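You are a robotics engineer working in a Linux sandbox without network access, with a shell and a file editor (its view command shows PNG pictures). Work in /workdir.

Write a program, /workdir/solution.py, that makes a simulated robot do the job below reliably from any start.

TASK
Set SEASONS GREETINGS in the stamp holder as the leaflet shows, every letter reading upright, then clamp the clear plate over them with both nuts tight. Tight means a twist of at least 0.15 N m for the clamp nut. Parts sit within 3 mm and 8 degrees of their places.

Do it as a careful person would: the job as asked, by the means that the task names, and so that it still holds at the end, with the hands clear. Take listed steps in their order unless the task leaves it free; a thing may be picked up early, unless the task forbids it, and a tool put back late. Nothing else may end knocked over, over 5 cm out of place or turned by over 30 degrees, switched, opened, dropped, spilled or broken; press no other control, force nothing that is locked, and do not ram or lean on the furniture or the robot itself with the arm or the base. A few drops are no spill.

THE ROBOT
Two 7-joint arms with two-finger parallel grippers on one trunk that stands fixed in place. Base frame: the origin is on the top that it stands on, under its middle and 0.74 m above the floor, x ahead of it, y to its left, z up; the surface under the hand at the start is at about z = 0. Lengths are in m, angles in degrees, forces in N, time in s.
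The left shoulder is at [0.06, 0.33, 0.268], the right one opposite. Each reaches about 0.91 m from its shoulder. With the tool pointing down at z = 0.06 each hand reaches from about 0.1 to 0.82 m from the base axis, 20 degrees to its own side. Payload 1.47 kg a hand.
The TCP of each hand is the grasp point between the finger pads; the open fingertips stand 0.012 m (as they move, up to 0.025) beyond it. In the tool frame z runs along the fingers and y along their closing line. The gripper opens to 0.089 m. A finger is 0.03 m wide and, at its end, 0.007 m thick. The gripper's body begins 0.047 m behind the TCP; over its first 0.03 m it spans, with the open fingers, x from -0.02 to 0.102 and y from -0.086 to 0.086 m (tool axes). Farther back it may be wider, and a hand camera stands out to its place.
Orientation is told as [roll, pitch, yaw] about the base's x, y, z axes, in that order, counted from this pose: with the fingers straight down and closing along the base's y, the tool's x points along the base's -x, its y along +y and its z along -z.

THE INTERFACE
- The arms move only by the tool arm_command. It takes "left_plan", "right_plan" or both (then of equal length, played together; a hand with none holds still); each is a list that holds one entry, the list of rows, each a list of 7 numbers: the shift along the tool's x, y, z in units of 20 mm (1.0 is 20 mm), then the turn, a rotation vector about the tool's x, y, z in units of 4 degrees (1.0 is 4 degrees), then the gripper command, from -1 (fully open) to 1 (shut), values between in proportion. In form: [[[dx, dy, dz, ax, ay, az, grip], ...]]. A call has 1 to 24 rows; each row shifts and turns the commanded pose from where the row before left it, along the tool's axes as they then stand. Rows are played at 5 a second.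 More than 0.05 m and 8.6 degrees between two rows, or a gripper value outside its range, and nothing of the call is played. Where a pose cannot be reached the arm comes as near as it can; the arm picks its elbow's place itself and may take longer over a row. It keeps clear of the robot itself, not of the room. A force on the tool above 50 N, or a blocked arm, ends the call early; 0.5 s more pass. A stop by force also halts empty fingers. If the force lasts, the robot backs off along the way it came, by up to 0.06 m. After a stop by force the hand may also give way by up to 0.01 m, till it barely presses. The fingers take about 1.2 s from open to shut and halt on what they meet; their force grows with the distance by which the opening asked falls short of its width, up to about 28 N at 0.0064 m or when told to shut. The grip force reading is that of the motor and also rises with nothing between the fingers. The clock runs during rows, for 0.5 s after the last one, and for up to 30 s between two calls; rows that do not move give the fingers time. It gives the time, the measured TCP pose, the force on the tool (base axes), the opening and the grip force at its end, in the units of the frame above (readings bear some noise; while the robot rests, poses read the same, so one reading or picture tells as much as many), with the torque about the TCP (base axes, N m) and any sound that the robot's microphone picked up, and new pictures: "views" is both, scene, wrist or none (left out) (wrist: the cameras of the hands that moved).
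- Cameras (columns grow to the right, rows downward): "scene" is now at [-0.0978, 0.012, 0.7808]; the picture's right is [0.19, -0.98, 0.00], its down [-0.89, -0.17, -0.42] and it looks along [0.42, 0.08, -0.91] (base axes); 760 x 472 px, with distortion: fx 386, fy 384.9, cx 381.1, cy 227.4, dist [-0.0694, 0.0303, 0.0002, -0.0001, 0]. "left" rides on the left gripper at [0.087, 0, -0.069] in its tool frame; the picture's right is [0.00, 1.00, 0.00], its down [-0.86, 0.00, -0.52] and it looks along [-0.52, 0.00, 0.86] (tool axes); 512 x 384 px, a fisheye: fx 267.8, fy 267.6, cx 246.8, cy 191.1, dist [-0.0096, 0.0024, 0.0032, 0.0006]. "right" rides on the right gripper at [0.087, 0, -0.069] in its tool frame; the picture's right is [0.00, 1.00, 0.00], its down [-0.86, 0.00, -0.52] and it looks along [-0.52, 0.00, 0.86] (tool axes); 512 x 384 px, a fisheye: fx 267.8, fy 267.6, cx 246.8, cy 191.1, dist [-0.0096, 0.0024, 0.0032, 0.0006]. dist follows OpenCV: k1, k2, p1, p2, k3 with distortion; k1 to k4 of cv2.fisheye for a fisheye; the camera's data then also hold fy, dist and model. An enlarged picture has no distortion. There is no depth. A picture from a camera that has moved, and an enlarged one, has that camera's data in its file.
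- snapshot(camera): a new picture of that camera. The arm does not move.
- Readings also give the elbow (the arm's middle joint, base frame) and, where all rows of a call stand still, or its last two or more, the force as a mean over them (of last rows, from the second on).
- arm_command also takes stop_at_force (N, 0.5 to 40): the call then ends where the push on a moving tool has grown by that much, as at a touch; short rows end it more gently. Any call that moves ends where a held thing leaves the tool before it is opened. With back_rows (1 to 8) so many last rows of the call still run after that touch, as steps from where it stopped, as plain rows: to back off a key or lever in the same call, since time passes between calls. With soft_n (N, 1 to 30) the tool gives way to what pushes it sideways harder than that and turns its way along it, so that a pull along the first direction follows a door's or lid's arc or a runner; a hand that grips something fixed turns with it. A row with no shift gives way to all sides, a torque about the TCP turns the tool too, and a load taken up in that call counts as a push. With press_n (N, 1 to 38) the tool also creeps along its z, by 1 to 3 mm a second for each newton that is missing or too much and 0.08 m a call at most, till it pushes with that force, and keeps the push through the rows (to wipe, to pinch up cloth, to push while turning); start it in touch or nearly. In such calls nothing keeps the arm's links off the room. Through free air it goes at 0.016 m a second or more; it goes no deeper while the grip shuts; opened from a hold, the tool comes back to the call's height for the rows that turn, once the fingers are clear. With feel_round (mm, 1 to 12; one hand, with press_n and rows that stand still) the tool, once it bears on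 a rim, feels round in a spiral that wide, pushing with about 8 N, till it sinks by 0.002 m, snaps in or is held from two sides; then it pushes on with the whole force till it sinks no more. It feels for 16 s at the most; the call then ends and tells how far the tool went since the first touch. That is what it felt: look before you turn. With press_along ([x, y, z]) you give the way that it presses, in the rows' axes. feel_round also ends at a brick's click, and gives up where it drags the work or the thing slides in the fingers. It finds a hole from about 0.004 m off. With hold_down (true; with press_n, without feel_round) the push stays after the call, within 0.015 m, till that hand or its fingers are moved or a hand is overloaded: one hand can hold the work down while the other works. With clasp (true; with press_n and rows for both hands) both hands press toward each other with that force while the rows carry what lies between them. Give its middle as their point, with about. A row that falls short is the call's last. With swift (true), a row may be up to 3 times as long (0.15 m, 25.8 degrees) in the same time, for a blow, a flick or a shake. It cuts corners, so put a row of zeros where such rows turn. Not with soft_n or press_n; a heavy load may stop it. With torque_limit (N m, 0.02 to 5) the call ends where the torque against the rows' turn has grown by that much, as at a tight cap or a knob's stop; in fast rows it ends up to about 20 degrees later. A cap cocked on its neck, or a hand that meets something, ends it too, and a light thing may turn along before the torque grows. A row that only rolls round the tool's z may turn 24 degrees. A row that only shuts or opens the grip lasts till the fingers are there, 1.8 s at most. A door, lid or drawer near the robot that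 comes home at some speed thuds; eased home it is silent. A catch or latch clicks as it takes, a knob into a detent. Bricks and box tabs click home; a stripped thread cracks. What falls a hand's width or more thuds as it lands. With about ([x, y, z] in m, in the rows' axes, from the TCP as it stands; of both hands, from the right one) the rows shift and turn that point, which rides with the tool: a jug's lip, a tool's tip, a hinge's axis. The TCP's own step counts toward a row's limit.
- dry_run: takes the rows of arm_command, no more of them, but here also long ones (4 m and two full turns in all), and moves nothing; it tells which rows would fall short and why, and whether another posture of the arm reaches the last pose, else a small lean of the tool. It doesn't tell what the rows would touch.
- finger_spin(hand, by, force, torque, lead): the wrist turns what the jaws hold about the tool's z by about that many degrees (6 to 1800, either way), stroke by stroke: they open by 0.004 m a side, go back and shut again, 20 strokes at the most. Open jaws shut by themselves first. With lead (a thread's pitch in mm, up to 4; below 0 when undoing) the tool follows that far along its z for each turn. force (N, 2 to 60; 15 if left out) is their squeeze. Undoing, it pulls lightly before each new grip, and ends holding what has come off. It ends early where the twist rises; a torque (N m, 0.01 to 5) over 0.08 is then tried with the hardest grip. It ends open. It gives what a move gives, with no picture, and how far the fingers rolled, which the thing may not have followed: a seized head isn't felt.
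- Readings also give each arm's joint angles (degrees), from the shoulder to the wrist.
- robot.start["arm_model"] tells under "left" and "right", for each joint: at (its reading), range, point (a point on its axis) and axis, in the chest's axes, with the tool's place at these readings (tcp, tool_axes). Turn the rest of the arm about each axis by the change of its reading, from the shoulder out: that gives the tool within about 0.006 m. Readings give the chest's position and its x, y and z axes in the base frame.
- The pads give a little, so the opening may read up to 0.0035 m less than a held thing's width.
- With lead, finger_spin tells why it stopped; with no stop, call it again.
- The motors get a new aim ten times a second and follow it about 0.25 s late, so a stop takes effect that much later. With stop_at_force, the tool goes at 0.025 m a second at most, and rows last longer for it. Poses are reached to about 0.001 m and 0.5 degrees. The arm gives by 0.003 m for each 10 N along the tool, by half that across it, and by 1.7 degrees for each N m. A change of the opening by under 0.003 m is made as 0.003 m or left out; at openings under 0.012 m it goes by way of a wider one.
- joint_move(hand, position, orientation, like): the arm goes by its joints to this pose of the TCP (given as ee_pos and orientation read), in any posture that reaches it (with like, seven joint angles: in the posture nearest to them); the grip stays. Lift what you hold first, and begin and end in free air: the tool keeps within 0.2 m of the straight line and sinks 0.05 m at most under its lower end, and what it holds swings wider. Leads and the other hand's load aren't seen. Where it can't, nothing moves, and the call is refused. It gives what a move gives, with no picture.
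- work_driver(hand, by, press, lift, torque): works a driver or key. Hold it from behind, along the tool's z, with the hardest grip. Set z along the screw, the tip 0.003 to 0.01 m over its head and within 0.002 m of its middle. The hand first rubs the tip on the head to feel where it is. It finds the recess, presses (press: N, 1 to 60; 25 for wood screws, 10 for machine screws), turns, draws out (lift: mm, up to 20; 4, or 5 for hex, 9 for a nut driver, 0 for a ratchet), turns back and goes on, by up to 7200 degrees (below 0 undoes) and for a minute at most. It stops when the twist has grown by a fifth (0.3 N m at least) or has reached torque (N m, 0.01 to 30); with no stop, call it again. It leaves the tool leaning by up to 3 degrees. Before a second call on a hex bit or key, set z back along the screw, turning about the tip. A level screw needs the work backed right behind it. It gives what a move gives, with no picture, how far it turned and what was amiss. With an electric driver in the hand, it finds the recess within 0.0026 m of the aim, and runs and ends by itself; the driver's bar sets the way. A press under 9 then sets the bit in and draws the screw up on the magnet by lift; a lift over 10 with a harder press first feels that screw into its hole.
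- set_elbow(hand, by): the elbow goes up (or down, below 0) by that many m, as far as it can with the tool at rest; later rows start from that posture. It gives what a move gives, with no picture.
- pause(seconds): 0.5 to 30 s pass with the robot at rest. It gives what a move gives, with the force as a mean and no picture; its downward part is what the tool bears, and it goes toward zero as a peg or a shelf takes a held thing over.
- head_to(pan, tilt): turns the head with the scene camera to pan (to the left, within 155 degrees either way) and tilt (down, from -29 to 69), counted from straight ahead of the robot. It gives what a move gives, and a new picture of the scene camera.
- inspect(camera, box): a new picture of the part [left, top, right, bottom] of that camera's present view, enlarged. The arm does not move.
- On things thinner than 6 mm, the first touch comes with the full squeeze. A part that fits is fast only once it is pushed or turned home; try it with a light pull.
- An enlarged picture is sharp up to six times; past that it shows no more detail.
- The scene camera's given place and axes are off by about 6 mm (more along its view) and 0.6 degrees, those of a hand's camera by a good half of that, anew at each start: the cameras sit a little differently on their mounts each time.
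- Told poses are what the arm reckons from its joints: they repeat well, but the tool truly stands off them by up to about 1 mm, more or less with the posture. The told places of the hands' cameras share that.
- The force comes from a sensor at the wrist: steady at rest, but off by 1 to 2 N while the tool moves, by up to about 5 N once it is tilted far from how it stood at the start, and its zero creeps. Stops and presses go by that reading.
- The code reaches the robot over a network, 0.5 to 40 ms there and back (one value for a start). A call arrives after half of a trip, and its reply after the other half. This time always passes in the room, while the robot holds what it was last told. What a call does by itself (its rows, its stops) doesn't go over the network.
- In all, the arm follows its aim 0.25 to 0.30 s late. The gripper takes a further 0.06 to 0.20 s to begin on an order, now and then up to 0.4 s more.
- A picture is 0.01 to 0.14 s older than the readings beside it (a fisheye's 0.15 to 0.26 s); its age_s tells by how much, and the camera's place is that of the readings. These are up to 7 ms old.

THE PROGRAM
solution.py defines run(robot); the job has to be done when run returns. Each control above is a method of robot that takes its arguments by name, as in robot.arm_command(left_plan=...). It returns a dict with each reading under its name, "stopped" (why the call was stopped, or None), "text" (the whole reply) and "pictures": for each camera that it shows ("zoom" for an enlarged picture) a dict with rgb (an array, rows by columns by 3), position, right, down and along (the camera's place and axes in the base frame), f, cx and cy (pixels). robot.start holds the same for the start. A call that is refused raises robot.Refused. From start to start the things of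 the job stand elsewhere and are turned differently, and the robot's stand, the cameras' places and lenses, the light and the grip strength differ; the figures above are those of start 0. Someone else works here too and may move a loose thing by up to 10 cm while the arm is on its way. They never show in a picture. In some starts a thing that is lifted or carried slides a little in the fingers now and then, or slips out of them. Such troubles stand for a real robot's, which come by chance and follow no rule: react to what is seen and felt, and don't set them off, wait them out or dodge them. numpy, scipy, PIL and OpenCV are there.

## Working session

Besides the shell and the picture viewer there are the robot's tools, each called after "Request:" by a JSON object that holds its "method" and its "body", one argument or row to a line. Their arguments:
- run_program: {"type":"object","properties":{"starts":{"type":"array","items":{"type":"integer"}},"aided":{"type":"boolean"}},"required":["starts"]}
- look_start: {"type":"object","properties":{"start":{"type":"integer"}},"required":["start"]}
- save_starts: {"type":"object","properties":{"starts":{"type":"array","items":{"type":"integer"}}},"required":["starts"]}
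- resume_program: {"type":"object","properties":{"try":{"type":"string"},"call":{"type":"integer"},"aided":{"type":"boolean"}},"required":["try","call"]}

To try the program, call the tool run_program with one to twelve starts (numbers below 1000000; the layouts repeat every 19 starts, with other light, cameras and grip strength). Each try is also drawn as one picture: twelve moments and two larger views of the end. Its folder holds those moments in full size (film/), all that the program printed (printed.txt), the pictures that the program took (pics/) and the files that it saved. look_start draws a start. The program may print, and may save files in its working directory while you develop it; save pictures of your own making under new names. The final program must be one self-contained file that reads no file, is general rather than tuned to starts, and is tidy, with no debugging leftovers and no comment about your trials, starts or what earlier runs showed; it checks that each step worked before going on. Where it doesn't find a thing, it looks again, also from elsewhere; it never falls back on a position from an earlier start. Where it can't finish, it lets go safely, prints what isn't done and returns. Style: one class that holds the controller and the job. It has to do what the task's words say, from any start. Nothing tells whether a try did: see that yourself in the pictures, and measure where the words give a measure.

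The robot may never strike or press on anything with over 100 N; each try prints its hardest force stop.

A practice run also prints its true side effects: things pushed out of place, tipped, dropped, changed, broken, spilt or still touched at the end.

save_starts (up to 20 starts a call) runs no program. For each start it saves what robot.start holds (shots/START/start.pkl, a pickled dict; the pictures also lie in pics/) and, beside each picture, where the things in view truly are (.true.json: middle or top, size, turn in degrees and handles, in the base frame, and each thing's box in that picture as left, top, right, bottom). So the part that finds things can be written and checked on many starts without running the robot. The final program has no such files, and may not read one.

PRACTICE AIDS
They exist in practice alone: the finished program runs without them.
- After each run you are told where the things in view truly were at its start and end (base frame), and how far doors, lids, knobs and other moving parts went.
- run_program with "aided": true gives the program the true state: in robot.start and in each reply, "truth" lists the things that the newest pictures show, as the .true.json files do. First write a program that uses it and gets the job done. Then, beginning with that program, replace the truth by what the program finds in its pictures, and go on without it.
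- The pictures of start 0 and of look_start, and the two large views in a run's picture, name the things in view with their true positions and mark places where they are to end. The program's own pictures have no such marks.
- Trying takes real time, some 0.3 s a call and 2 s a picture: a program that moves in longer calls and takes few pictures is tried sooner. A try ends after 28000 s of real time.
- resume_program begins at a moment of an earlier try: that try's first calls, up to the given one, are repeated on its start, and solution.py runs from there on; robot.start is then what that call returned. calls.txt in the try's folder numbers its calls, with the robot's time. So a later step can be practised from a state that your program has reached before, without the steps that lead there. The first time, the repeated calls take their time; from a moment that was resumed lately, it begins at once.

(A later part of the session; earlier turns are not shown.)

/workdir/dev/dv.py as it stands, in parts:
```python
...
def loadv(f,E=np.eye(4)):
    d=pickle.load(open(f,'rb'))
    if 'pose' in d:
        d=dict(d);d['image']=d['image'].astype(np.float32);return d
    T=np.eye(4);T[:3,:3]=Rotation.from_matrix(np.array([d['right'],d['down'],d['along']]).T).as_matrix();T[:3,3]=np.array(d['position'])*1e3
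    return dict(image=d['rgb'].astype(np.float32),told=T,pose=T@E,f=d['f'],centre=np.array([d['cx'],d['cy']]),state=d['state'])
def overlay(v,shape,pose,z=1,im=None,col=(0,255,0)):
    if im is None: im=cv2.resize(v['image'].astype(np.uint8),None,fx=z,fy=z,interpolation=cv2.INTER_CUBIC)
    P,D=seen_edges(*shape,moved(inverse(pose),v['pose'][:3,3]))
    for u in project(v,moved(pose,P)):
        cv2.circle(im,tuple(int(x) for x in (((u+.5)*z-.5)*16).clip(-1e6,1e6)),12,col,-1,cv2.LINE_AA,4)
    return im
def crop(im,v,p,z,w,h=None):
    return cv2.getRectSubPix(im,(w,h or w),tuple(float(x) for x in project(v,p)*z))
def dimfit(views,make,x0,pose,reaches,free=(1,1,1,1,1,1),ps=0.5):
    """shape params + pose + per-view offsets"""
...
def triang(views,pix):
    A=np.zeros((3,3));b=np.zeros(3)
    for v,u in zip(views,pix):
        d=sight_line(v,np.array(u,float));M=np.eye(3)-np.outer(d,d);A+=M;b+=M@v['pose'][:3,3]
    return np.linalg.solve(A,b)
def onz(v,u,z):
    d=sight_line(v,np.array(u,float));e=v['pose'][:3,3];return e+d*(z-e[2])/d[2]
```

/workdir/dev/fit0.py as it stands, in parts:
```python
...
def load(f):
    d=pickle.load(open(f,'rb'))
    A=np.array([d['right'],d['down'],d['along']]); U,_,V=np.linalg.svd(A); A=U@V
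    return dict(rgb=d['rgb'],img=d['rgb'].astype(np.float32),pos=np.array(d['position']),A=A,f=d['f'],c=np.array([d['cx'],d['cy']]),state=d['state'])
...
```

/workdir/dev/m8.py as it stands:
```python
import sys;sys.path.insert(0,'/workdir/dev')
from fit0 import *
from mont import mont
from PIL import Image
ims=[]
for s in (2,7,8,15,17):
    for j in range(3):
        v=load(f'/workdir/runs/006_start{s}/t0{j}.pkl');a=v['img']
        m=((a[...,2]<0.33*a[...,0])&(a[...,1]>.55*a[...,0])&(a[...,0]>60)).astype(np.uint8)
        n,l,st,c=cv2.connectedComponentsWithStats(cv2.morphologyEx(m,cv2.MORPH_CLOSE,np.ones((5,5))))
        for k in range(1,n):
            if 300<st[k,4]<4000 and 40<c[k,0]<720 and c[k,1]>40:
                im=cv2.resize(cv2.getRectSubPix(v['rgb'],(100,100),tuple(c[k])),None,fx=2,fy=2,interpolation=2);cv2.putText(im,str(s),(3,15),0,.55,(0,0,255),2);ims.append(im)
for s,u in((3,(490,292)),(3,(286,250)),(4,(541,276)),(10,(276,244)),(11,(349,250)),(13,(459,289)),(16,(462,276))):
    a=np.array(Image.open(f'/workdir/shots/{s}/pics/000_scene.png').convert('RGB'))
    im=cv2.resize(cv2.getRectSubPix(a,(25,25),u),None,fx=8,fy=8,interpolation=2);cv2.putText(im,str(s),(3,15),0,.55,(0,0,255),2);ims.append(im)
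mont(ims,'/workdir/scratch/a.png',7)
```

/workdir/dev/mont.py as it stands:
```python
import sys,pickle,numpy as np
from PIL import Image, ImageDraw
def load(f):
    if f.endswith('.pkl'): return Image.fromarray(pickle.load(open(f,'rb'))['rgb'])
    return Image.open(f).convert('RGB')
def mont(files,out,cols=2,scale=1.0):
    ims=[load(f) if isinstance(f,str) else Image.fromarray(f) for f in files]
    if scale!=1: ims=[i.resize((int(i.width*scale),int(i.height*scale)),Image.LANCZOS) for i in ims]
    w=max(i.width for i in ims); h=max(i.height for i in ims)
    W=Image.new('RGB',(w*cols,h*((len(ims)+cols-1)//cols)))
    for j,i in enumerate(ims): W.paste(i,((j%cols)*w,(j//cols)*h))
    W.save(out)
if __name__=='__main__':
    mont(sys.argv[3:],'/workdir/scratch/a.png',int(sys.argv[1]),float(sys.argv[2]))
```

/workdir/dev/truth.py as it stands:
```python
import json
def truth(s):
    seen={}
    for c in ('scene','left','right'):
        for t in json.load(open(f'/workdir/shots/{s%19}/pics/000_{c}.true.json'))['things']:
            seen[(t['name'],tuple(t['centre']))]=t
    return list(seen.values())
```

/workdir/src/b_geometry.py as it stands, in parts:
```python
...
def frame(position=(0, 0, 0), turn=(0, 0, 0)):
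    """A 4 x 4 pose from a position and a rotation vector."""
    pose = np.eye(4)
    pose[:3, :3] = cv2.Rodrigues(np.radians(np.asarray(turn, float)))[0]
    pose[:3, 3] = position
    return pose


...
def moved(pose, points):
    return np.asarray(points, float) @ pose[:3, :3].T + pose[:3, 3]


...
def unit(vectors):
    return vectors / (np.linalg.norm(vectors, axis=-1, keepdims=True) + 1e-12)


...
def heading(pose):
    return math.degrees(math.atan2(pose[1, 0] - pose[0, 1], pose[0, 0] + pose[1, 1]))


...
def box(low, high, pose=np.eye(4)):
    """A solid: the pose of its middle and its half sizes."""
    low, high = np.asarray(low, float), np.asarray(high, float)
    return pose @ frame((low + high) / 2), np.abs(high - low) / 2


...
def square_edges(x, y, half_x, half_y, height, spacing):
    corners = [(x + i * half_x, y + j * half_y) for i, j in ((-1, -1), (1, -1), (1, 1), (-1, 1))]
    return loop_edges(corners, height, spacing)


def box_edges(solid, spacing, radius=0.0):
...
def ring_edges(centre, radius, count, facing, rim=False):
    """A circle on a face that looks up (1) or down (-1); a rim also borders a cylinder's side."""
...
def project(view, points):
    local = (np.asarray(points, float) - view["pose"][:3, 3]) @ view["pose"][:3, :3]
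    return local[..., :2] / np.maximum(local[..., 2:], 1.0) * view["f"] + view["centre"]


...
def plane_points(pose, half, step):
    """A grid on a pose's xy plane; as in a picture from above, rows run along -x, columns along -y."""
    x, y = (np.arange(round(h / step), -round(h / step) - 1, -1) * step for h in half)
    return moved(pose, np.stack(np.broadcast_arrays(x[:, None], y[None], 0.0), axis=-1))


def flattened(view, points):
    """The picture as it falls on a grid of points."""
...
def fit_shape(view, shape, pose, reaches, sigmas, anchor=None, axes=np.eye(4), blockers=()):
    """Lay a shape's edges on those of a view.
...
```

View /workdir/scratch/a.png

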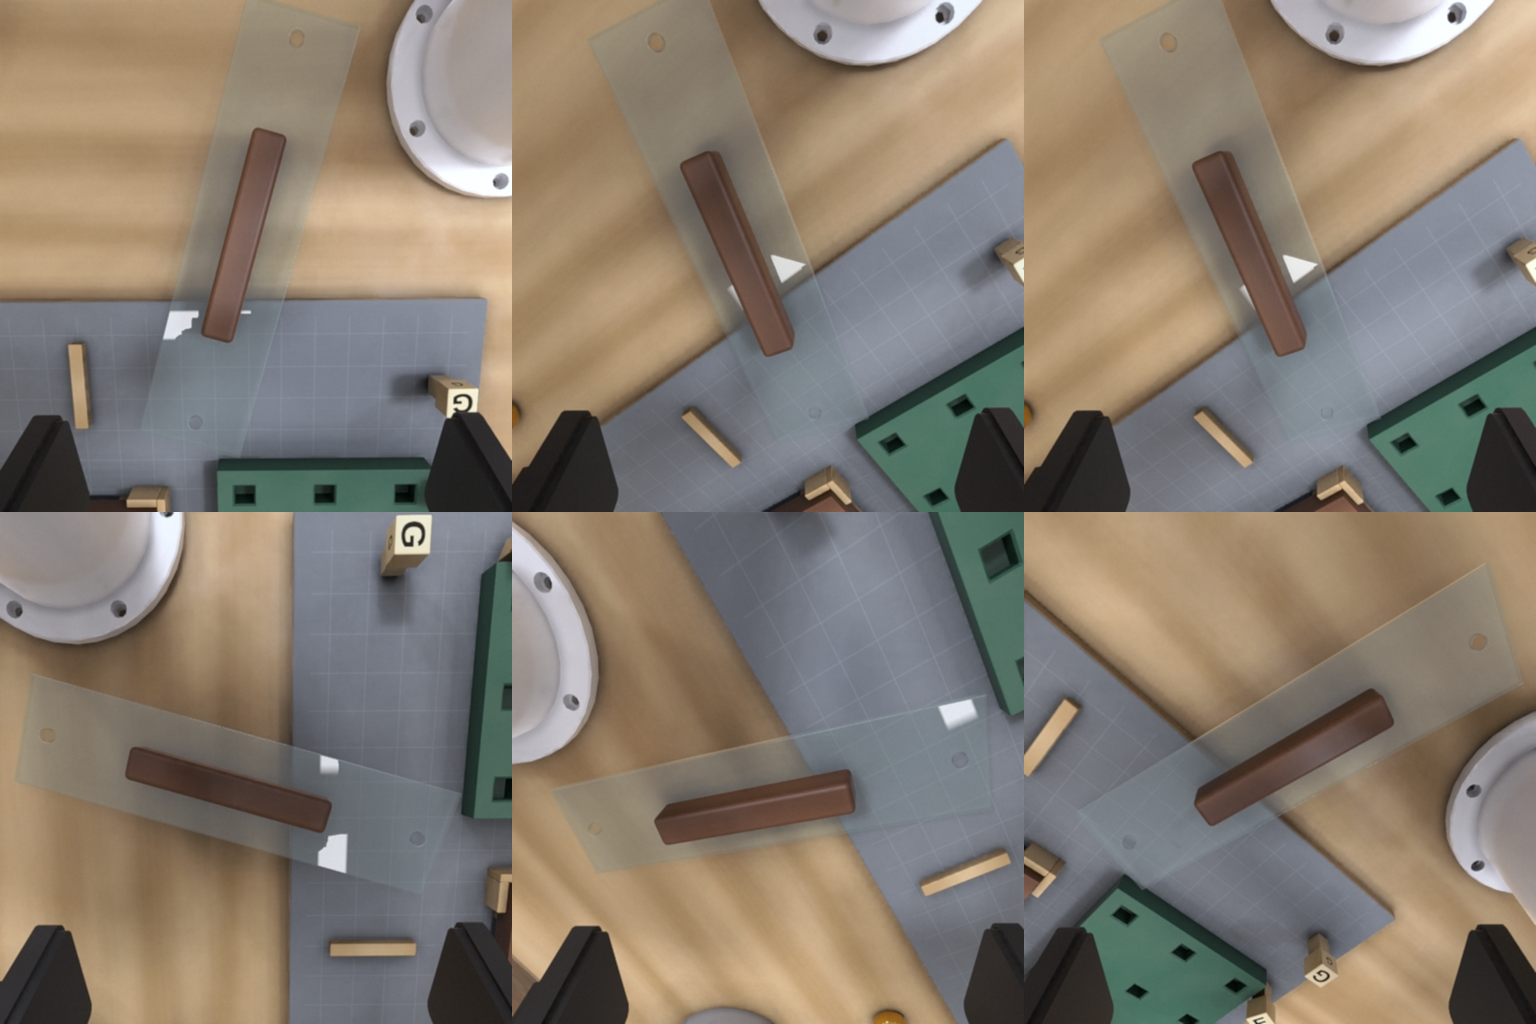

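```bash
cd /workdir; cat > dev/m14.py <<'E'
import sys;sys.path.insert(0,'/workdir/dev')
from dv import *
d='/workdir/runs/007_start0/';d4='/workdir/runs/004_start0/'
E=np.load('/workdir/scratch/ER.npy');EL=np.load('/workdir/scratch/EL.npy');ims=[]
vs=[loadv(d4+'plate%d.pkl'%i,EL) for i in (0,1,3,4,5)]
a=triang(vs,[(296,38),(144,41),(47,223),(83,317),(454,130)]);b=triang(vs,[(196,422),(302,412),(417,326),(448,248),(105,331)]);print(a,b,np.linalg.norm(a-b))
T=np.eye(4);T[:3,1]=unit(b-a);T[:3,0]=unit(np.cross(T[:3,1],(0,0,1)));T[:3,2]=np.cross(T[:3,0],T[:3,1]);T[:3,3]=(a+b)/2
def pl(x):
    h=box((-x[0],-x[1],0),(x[0],x[1],x[2]))
    return np.vstack([box_edges(h,3,1.5),square_edges(0,0,x[3],x[4],0,5)]+[ring_edges(np.array([0,s*x[5],0]),x[6],16,1) for s in(1,-1)]),[h]
vs+= [loadv(d+'plate%d.pkl'%i,E) for i in (0,1)]
x,Ts,e=dimfit(vs,pl,[8,55,16,29,124,110,4],T,(4,3,2,1.5,1,.7),ps=.7);print(x,e,Ts[0])
for v,T in zip(vs,Ts):
    ims.append(flattened(v,plane_points(T,(36,132),.35)).astype(np.uint8))
for v,T in list(zip(vs,Ts))[3:]:
    ims.append(crop(overlay(v,pl(x),T,2),v,T[:3,3],2,755,207))
mont(ims,'/workdir/scratch/a.png',2)
E
python3 dev/m14.py
```

```text
[ 39.79 214.52   3.21] [252.67 160.5   18.55] 220.1632183785591
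[  7.78  54.14  26.32  31.13 124.55 109.67   4.22] 0.1923347195595028 [[ -0.25   0.97  -0.07 147.01]
 [ -0.97  -0.25  -0.02 187.37]
 [ -0.04   0.06   1.    12.23]
 [  0.     0.     0.     1.  ]]
```

View /workdir/scratch/a.png

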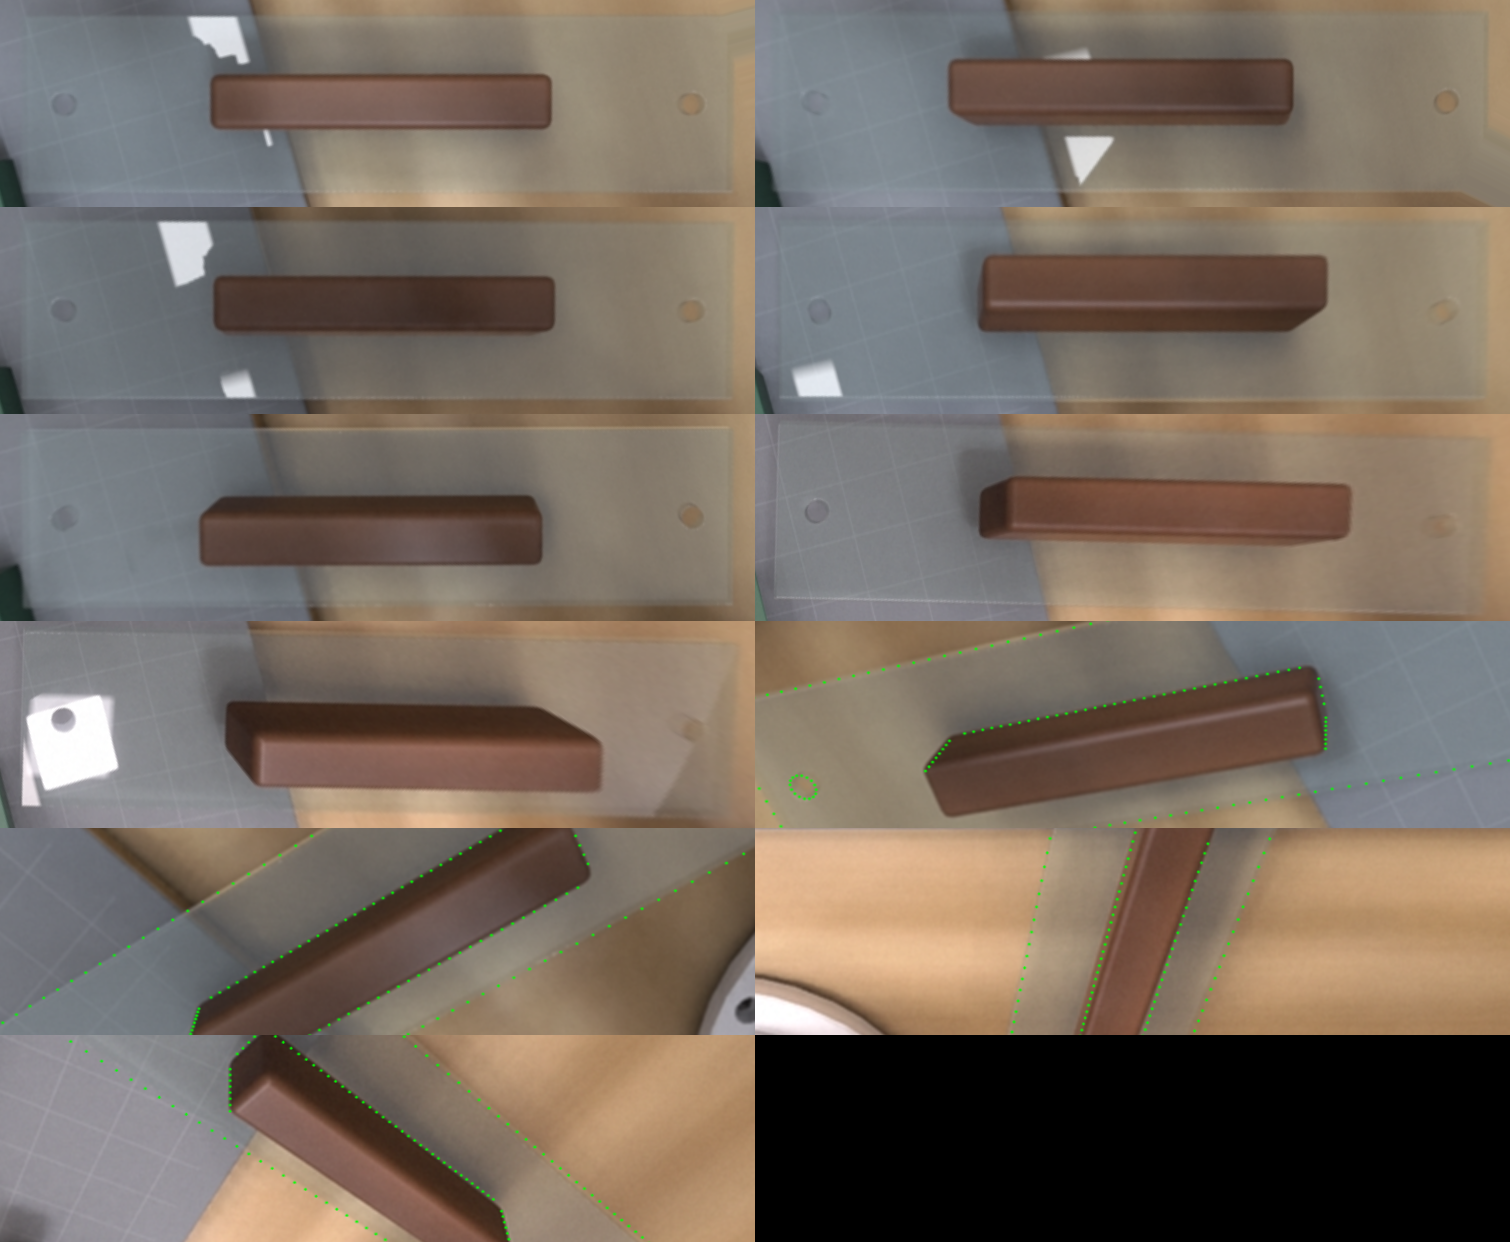

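```bash
cd /workdir; python3 dev/m8.py; python3 - <<'E'
import sys;sys.path.insert(0,'/workdir/dev')
from dv import *
a=cv2.imread('scratch/a.png')[...,::-1]
b=np.hstack([pickle.load(open(f,'rb'))['rgb'][100:420,90:410] for f in sorted(glob.glob('runs/004_start0/nut*.pkl'))[:4]])
W=max(a.shape[1],b.shape[1]);im=np.zeros((a.shape[0]+320,W,3),np.uint8);im[:a.shape[0],:a.shape[1]]=a;im[a.shape[0]:,:b.shape[1]]=b
cv2.imwrite('scratch/a.png',im[...,::-1])
E
```

```text
(no output)
```

View /workdir/scratch/a.png

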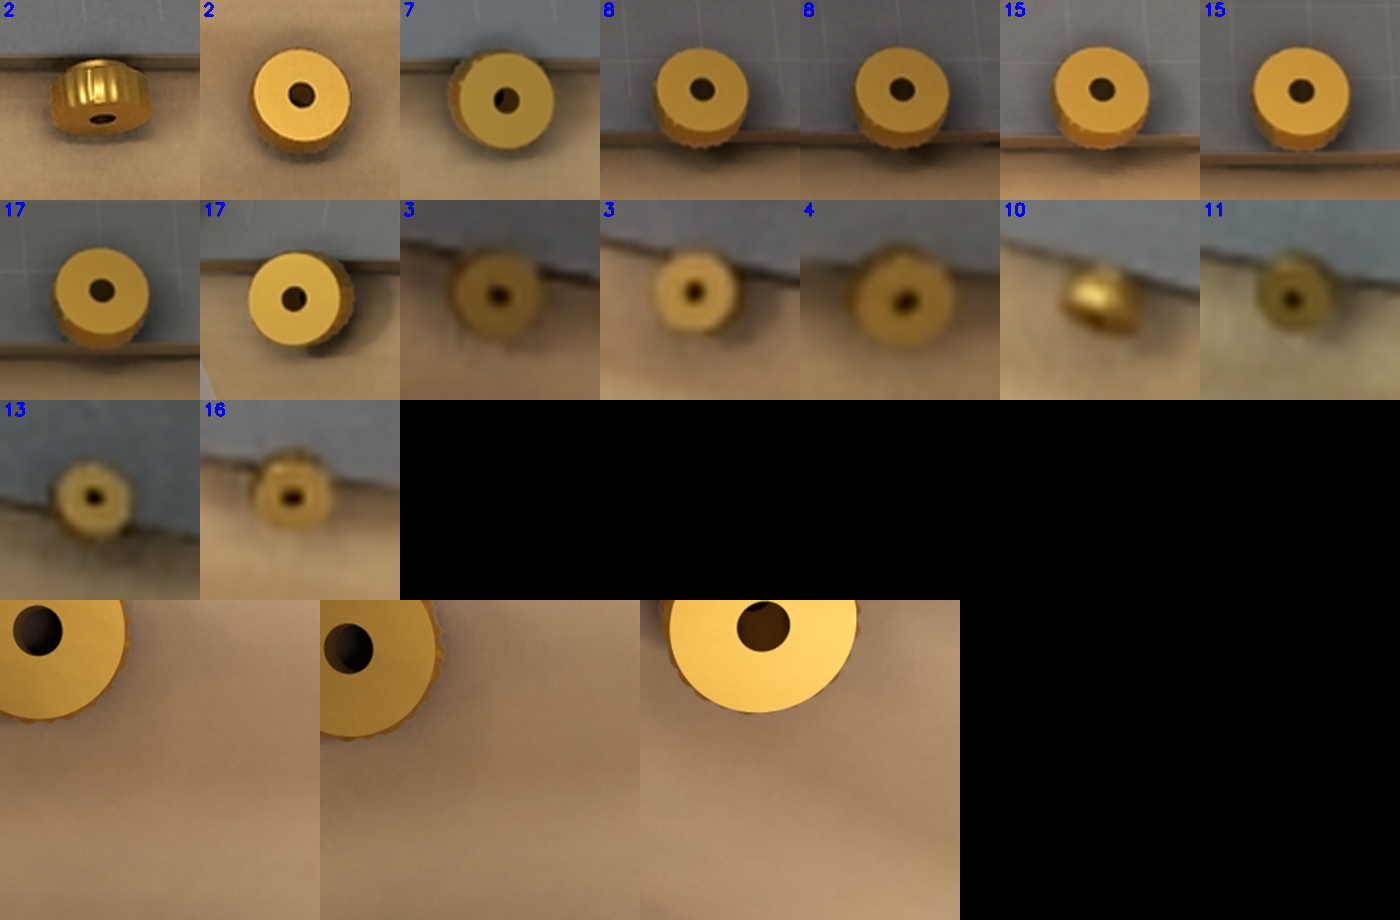

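```bash
cd /workdir; cat > dev/m15.py <<'E'
import sys;sys.path.insert(0,'/workdir/dev')
from dv import *
d='/workdir/runs/007_start0/';d4='/workdir/runs/004_start0/'
E=np.load('/workdir/scratch/ER.npy');EL=np.load('/workdir/scratch/EL.npy');ims=[]
H=frame((340.3,10.3,0))
V=lambda n:loadv(d+n+'.pkl',E)
def rel(p): return p-H[:3,3]
k=1/.75
v=V('rack0')
print('rack corners',[rel(onz(v,(np.array(u)-(1152,384))*k,33)) for u in((1410,560),(1290,657))])
print('mat corner',rel(onz(v,(np.array((1337,726))-(1152,384))*k,10)))
v=V('leafa');w=V('leafb')
a=lambda u:(np.array(u)-(0,768))*k;b=lambda u:(np.array(u)-(384,768))*k
print('rack',[rel(onz(v,a(u),33)) for u in((194,890),(338,865),(318,985),(210,996))],'mat',rel(onz(v,a((151,862)),10)))
print('tri mat corner',rel(triang([v,w],[a((151,862)),b((579,802))])),'rack corner',rel(triang([v,w],[a((194,890)),b((626,805))])))
print('leaf bottom corner',rel(triang([v,w],[a((157,958)),b((613,889))])),'foot',rel(triang([v,w],[a((20,977)),b((518,962))])))
s=loadv(d+'leafs.pkl')
r0=V('rh0');r1=V('rh1');r3=V('rh3');p0=V('plate0');p1=V('plate1')
c=lambda u:(np.array(u)-(384,384))*k;e=lambda u:(np.array(u)-(768,384))*k
print('rail',rel(triang([p0,p1],[c((724,458)),e((898,384))])),rel(triang([p0,p1],[c((705,539)),e((982,442))])),rel(triang([p0,p1],[c((731,458)),e((903,380))])),'mat near',rel(onz(p0,c((700,566)),10)))
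def grid(v,z,c,half):
    im=flattened(v,plane_points(H@frame((*c,z)),half,.4)).astype(np.uint8)
    for x in range(-200,201,10):
        r=int(round((c[0]+half[0]-x)/.4));cv2.line(im,(0,r),(12,r),(255,255,0));
        if x%20==0: cv2.putText(im,str(x),(14,r+4),0,.35,(255,255,0))
    for y in range(-400,401,10):
        r=int(round((c[1]+half[1]-y)/.4));cv2.line(im,(r,0),(r,12),(255,255,0))
        if y%20==0: cv2.putText(im,str(y),(r-10,24),0,.35,(255,255,0))
    return im
ims=[grid(r0,20,(-50,-80),(80,70)),grid(r3,20,(-50,80),(80,70)),grid(V('rack0'),33,(0,210),(80,100))[:,:500]]
im=np.hstack(ims);im2=s['image'].astype(np.uint8)
mont([im,np.hstack([im2,pickle.load(open(d+'tub.pkl','rb'))['rgb'][:,:440]])],'/workdir/scratch/a.png',1)
E
python3 dev/m15.py
```

```text
rack corners [array([-55.63, 159.24,  33.  ]), array([-57.7 , 282.89,  33.  ])]
mat corner [-158.8   318.42   10.  ]
rack [array([  80.33, -295.79,   33.  ]), array([ -55.75, -292.89,   33.  ]), array([ -55.11, -159.87,   33.  ]), array([  81.33, -167.85,   33.  ])] mat [ 118.98 -323.1    10.  ]
tri mat corner [ 115.59 -325.96   31.34] rack corner [  80.09 -299.86   49.37]
leaf bottom corner [ 137.05 -230.63   29.34] foot [ 322.78 -229.74   22.25]
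rail [-85.31  78.71  11.4 ] [-136.23   78.72   14.27] [-85.96  75.23  13.14] mat near [-160.18   75.54   10.  ]
```

View /workdir/scratch/a.png

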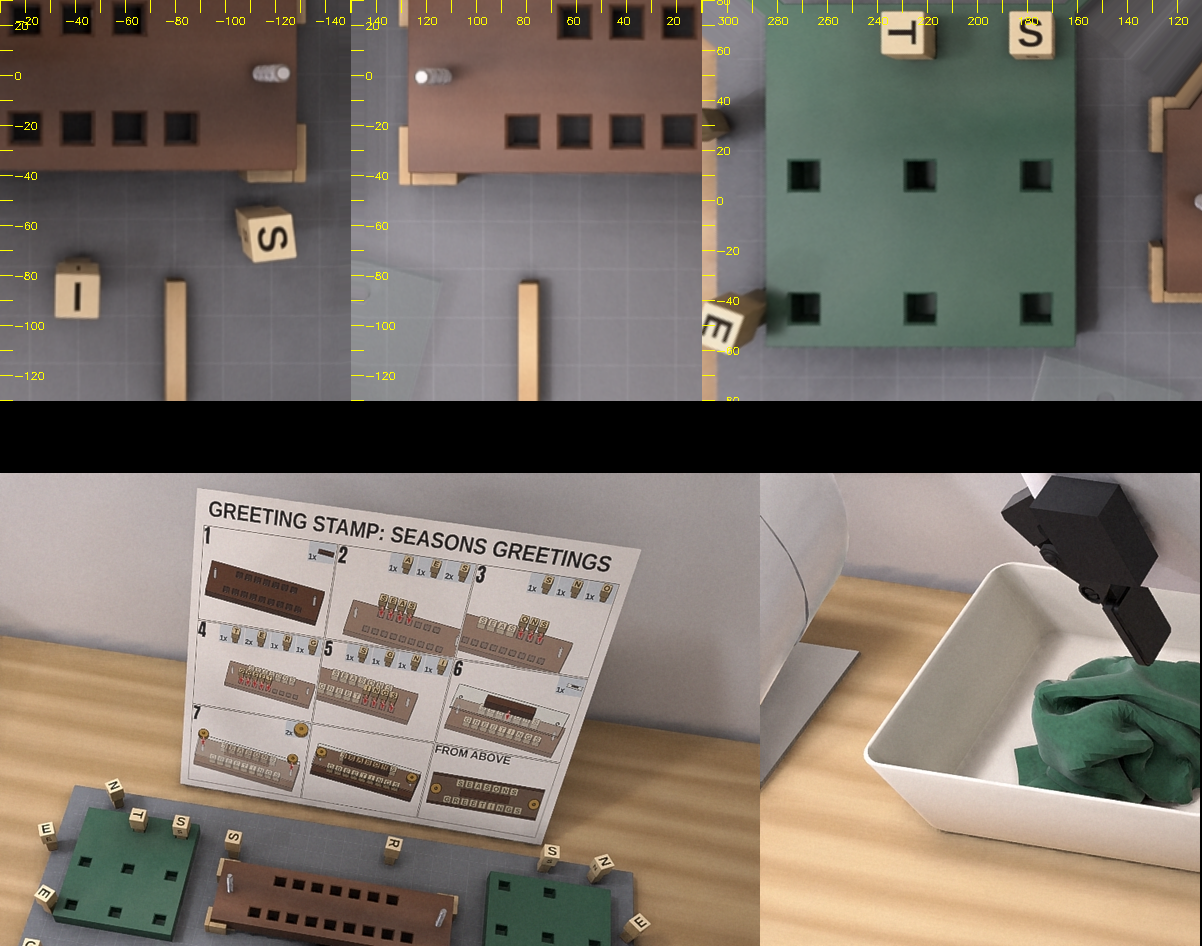

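```bash
cd /workdir; cat > dev/m16.py <<'E'
import sys;sys.path.insert(0,'/workdir/dev')
from dv import *
from truth import truth
d='/workdir/runs/007_start0/'
s=loadv(d+'leafs.pkl')
# correct scene cam with peg tops (truth)
px={'N':(115,314),'T':(138,344),'S':(181,349),'E':(47,356),'E2':(45,422),'S2':(234,364),'R':(395,371),'S3':(552,378),'N2':(604,389),'E3':(640,449)}
tr=np.array([[*np.array(t['centre'][:2])*1e3,t['foot_top_z'][1]*1e3] for t in truth(0)])
U=np.array(list(px.values()),float);P=np.array([tr[np.argmin(np.linalg.norm(project(s,tr)-u,axis=1))] for u in U])
f=lambda y:dict(s,pose=s['told']@frame(y[:3],y[3:]))
y=least_squares(lambda y:np.r_[(project(f(y),P)-U).ravel(),y[:3]/6,y[3:]/.6],np.zeros(6));print(y.x,abs(y.fun).max());s=f(y.x)
C=np.array([(180,309),(545,370),(197,15),(641,76)],float)
def cor(x):
    T=frame((x[0],x[1],1),(0,0,x[2]))@frame(turn=(0,x[3],0));return moved(T,[(0,x[4],0),(0,-x[4],0),(0,x[4],x[5]),(0,-x[4],x[5])])
r=least_squares(lambda x:(project(s,cor(x))-C).ravel(),[490,0,0,35,210,300]);print(r.x,r.fun,cor(r.x))
# glyphs
E=np.load('/workdir/scratch/ER.npy');ims=[]
top=(square_edges(0,0,7.9,7.9,0,1),[])
for n,p in (('I',(259,-30)),('S',(280,-101)),('G',(254,-151)),('R',(423,-43)),('A',(233,-286)),('O',(306,-309)),('E',(374,-301)),('N',(442,-265)),('T',(405,235))):
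    t=min(truth(0),key=lambda t:np.linalg.norm(np.array(t['centre'][:2])*1e3-p))
    v=loadv(d+('g'+n if n!='T' else 'rack0')+'.pkl',E)
    T=frame((*np.array(t['centre'][:2])*1e3,t['foot_top_z'][1]*1e3),(0,0,t['yaw']+90))
    T,sup=fit_shape(v,top,T,(2,1.5,1,.6,.4),(3,3,1.5,.5,.5,3));print(n,round(sup,2),T[:3,3],round(heading(T)-t['yaw']-90,1)%360)
    im=flattened(v,plane_points(T,(9,9),.06));np.save('scratch/gl%s.npy'%n,im);im=im.astype(np.uint8).copy()
    for k in range(-8,9):
        c=150+int(round(k/.06));cv2.line(im,(c,0),(c,6 if k%2 else 12),(255,0,0));cv2.line(im,(0,c),(6 if k%2 else 12,c),(255,0,0))
    ims.append(im)
mont(ims,'/workdir/scratch/a.png',5)
E
python3 dev/m16.py
```

```text
[-1.14 -0.35  2.62  0.08  0.02  0.23] 1.253966463508732
[490.86  -0.44  -0.99  32.09 214.09 300.59] [-0.53 -0.17 -0.5  -0.02  0.38  0.67  0.47 -0.48] [[ 494.56  213.61    1.  ]
 [ 487.15 -214.5     1.  ]
 [ 654.22  210.85  255.66]
 [ 646.81 -217.26  255.66]]
I 0.9 [258.64 -30.1   47.43] 359.3
S 0.98 [ 281.32 -102.1    46.9 ] 359.9
G 0.8 [ 253.94 -151.76   47.47] 359.5
R 0.95 [423.3  -41.37  47.33] 359.7
A 0.9 [ 232.69 -285.66   47.12] 359.7
O 0.89 [ 306.48 -307.9    47.04] 0.0
E 0.98 [ 374.46 -300.57   46.64] 0.3
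N 0.58 [ 440.76 -264.33   46.15] 0.5
T 0.99 [404.41 234.9   49.97] 0.1
```

View /workdir/scratch/a.png

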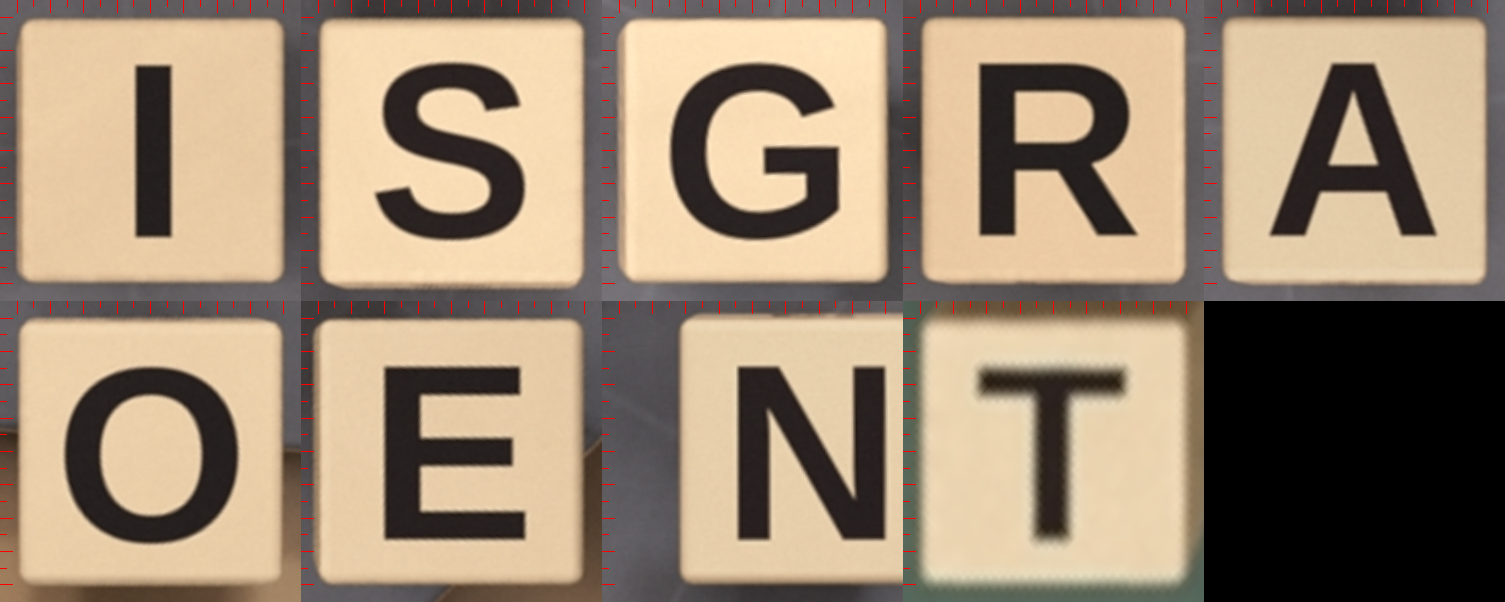

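```bash
cd /workdir
cat > dev/glyphs.py <<'E'
import sys;sys.path.insert(0,'/workdir/dev')
from dv import *
from truth import truth
d='/workdir/runs/007_start0/';E=np.load('/workdir/scratch/ER.npy')
top=(square_edges(0,0,7.9,7.9,0,1),[])
v=loadv(d+'gN.pkl',E);t=min(truth(0),key=lambda t:np.linalg.norm(np.array(t['centre'][:2])*1e3-(442,-265)))
T=frame((442,-265,45),(0,0,t['yaw']+90))@frame((0,-4,0));T,sup=fit_shape(v,top,T,(1.5,1,.6,.4),(3,3,1.5,.5,.5,3));print(sup)
np.save('scratch/glN.npy',flattened(v,plane_points(T,(9,9),.06)))
out={};ims=[]
for n in 'AEGINORST':
    g=np.load('scratch/gl%s.npy'%n).mean(2);g=cv2.GaussianBlur(g,(0,0),1.2)
    c=g[40:261,40:261];lo,hi=np.percentile(c,4),np.percentile(c,75)
    m=np.zeros(g.shape,np.uint8);m[40:261,40:261]=c<(lo+hi)/2
    cs,_=cv2.findContours(cv2.resize(m,None,fx=4,fy=4,interpolation=0),cv2.RETR_LIST,cv2.CHAIN_APPROX_NONE)
    cs=sorted(cs,key=lambda c:-len(c));allp=(cs[0][:,0]-601.5)*.015
    print(n,'bbox',allp.min(0),allp.max(0))
    out[n]=[np.round((cv2.approxPolyDP(c,9.5,True)[:,0]-601.5)*.015*(10,-10)).astype(int) for c in cs]
    for p in out[n]: print('   ',' '.join('%d,%d'%tuple(q) for q in p))
E
python3 dev/glyphs.py; python3 -c "
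import pickle
s=pickle.load(open('shots/0/start.pkl','rb'));m=s['arm_model']
for h in ('left','right'): print(h,m[h]['range'],m[h].keys())
print([k for k in s if k!='text']);print(s['pictures']['left'].keys(), s['pictures']['scene'].keys())"
```

```text
0.9568057675460997
A bbox [-5.   -5.18] [4.82 5.12]
    -13,52 -50,-51 -30,-51 -20,-25 18,-25 29,-51 48,-51 12,51
    -1,34 14,-8 -15,-9 -15,-6
E bbox [-3.98 -5.06] [4.4  5.24]
    -39,51 -40,-52 43,-52 43,-36 -17,-36 -19,-34 -18,-9 36,-9 37,-6 36,8 -18,8 -18,33 40,34 41,49
G bbox [-4.88 -5.24] [5.18 5.36]
    20,51 -7,52 -22,48 -39,35 -45,24 -49,9 -49,-10 -45,-25 -38,-37 -30,-45 -20,-50 -3,-54 21,-52 41,-44 52,-35 51,2 7,1 8,-13 32,-15 32,-29 19,-35 9,-37 -7,-36 -17,-30 -25,-19 -28,-5 -27,13 -21,25 -14,32 -5,35 11,35 23,30 30,21 49,27 44,36 37,43
I bbox [-0.86 -5.06] [1.22 5.18]
    -8,51 -9,-51 12,-52 12,50
N bbox [-4.46 -5.06] [4.34 5.3 ]
    -43,51 -44,-52 -26,-51 -26,23 -22,19 18,-52 43,-52 43,49 25,49 24,-27 -19,49
O bbox [-5.12 -5.06] [5.24 5.54]
    -13,49 -31,42 -41,33 -47,23 -51,6 -51,-10 -48,-25 -37,-42 -23,-51 -1,-55 21,-52 36,-43 49,-25 52,-9 52,4 49,21 41,34 24,46 4,51
    -4,34 9,33 18,29 26,20 30,7 31,-7 27,-22 19,-33 8,-38 -3,-39 -16,-35 -25,-25 -29,-13 -30,7 -26,20 -16,30
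R bbox [-4.4  -5.18] [4.94 5.06]
    -43,52 -44,-50 -23,-50 -22,-12 1,-12 5,-15 27,-51 49,-51 49,-48 24,-10 24,-7 35,-2 43,9 45,27 40,39 30,48 19,51
    -23,35 4,36 19,32 24,25 24,16 21,11 17,7 9,4 -22,4
S bbox [-4.52 -5.24] [4.4  5.36]
    -24,49 -31,45 -40,33 -41,20 -37,9 -32,3 -23,-2 18,-13 23,-20 22,-30 15,-36 -7,-38 -18,-34 -26,-23 -45,-26 -42,-36 -30,-48 -13,-53 12,-53 31,-47 38,-41 43,-29 43,-15 39,-6 24,4 -15,15 -20,20 -20,28 -13,36 2,38 16,33 21,24 39,26 40,30 37,39 26,48 13,52 -7,52
T bbox [-4.46 -4.94] [4.28 5.24]
    -41,49 -45,45 -43,35 -16,35 -11,30 -11,-50 -8,-52 6,-52 9,-50 10,31 16,35 41,35 43,41 42,48
left [[-175.0, 175.0], [-116.0, 118.0], [-175.0, 175.0], [-3.0, 181.0], [-175.0, 175.0], [-95.0, 178.0], [-175.0, 175.0]] dict_keys(['at', 'range', 'point', 'axis', 'slides', 'tcp', 'tool_axes'])
right [[-175.0, 175.0], [-116.0, 118.0], [-175.0, 175.0], [-3.0, 181.0], [-175.0, 175.0], [-95.0, 178.0], [-175.0, 175.0]] dict_keys(['at', 'range', 'point', 'axis', 'slides', 'tcp', 'tool_axes'])
['stopped', 'clock', 'left_ee_pos', 'left_orientation', 'left_ft_force', 'left_torque', 'left_gripper_width', 'left_finger_force', 'left_joint angles', 'left_elbow', 'right_ee_pos', 'right_orientation', 'right_ft_force', 'right_torque', 'right_gripper_width', 'right_finger_force', 'right_joint angles', 'right_elbow', 'chest position', 'chest axes', 'head pan, tilt', 'pictures', 'arm_model']
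dict_keys(['position', 'right', 'down', 'along', 'f', 'cx', 'cy', 'fy', 'dist', 'model', 'age_s', 'rgb']) dict_keys(['position', 'right', 'down', 'along', 'f', 'cx', 'cy', 'fy', 'dist', 'model', 'age_s', 'rgb'])
```

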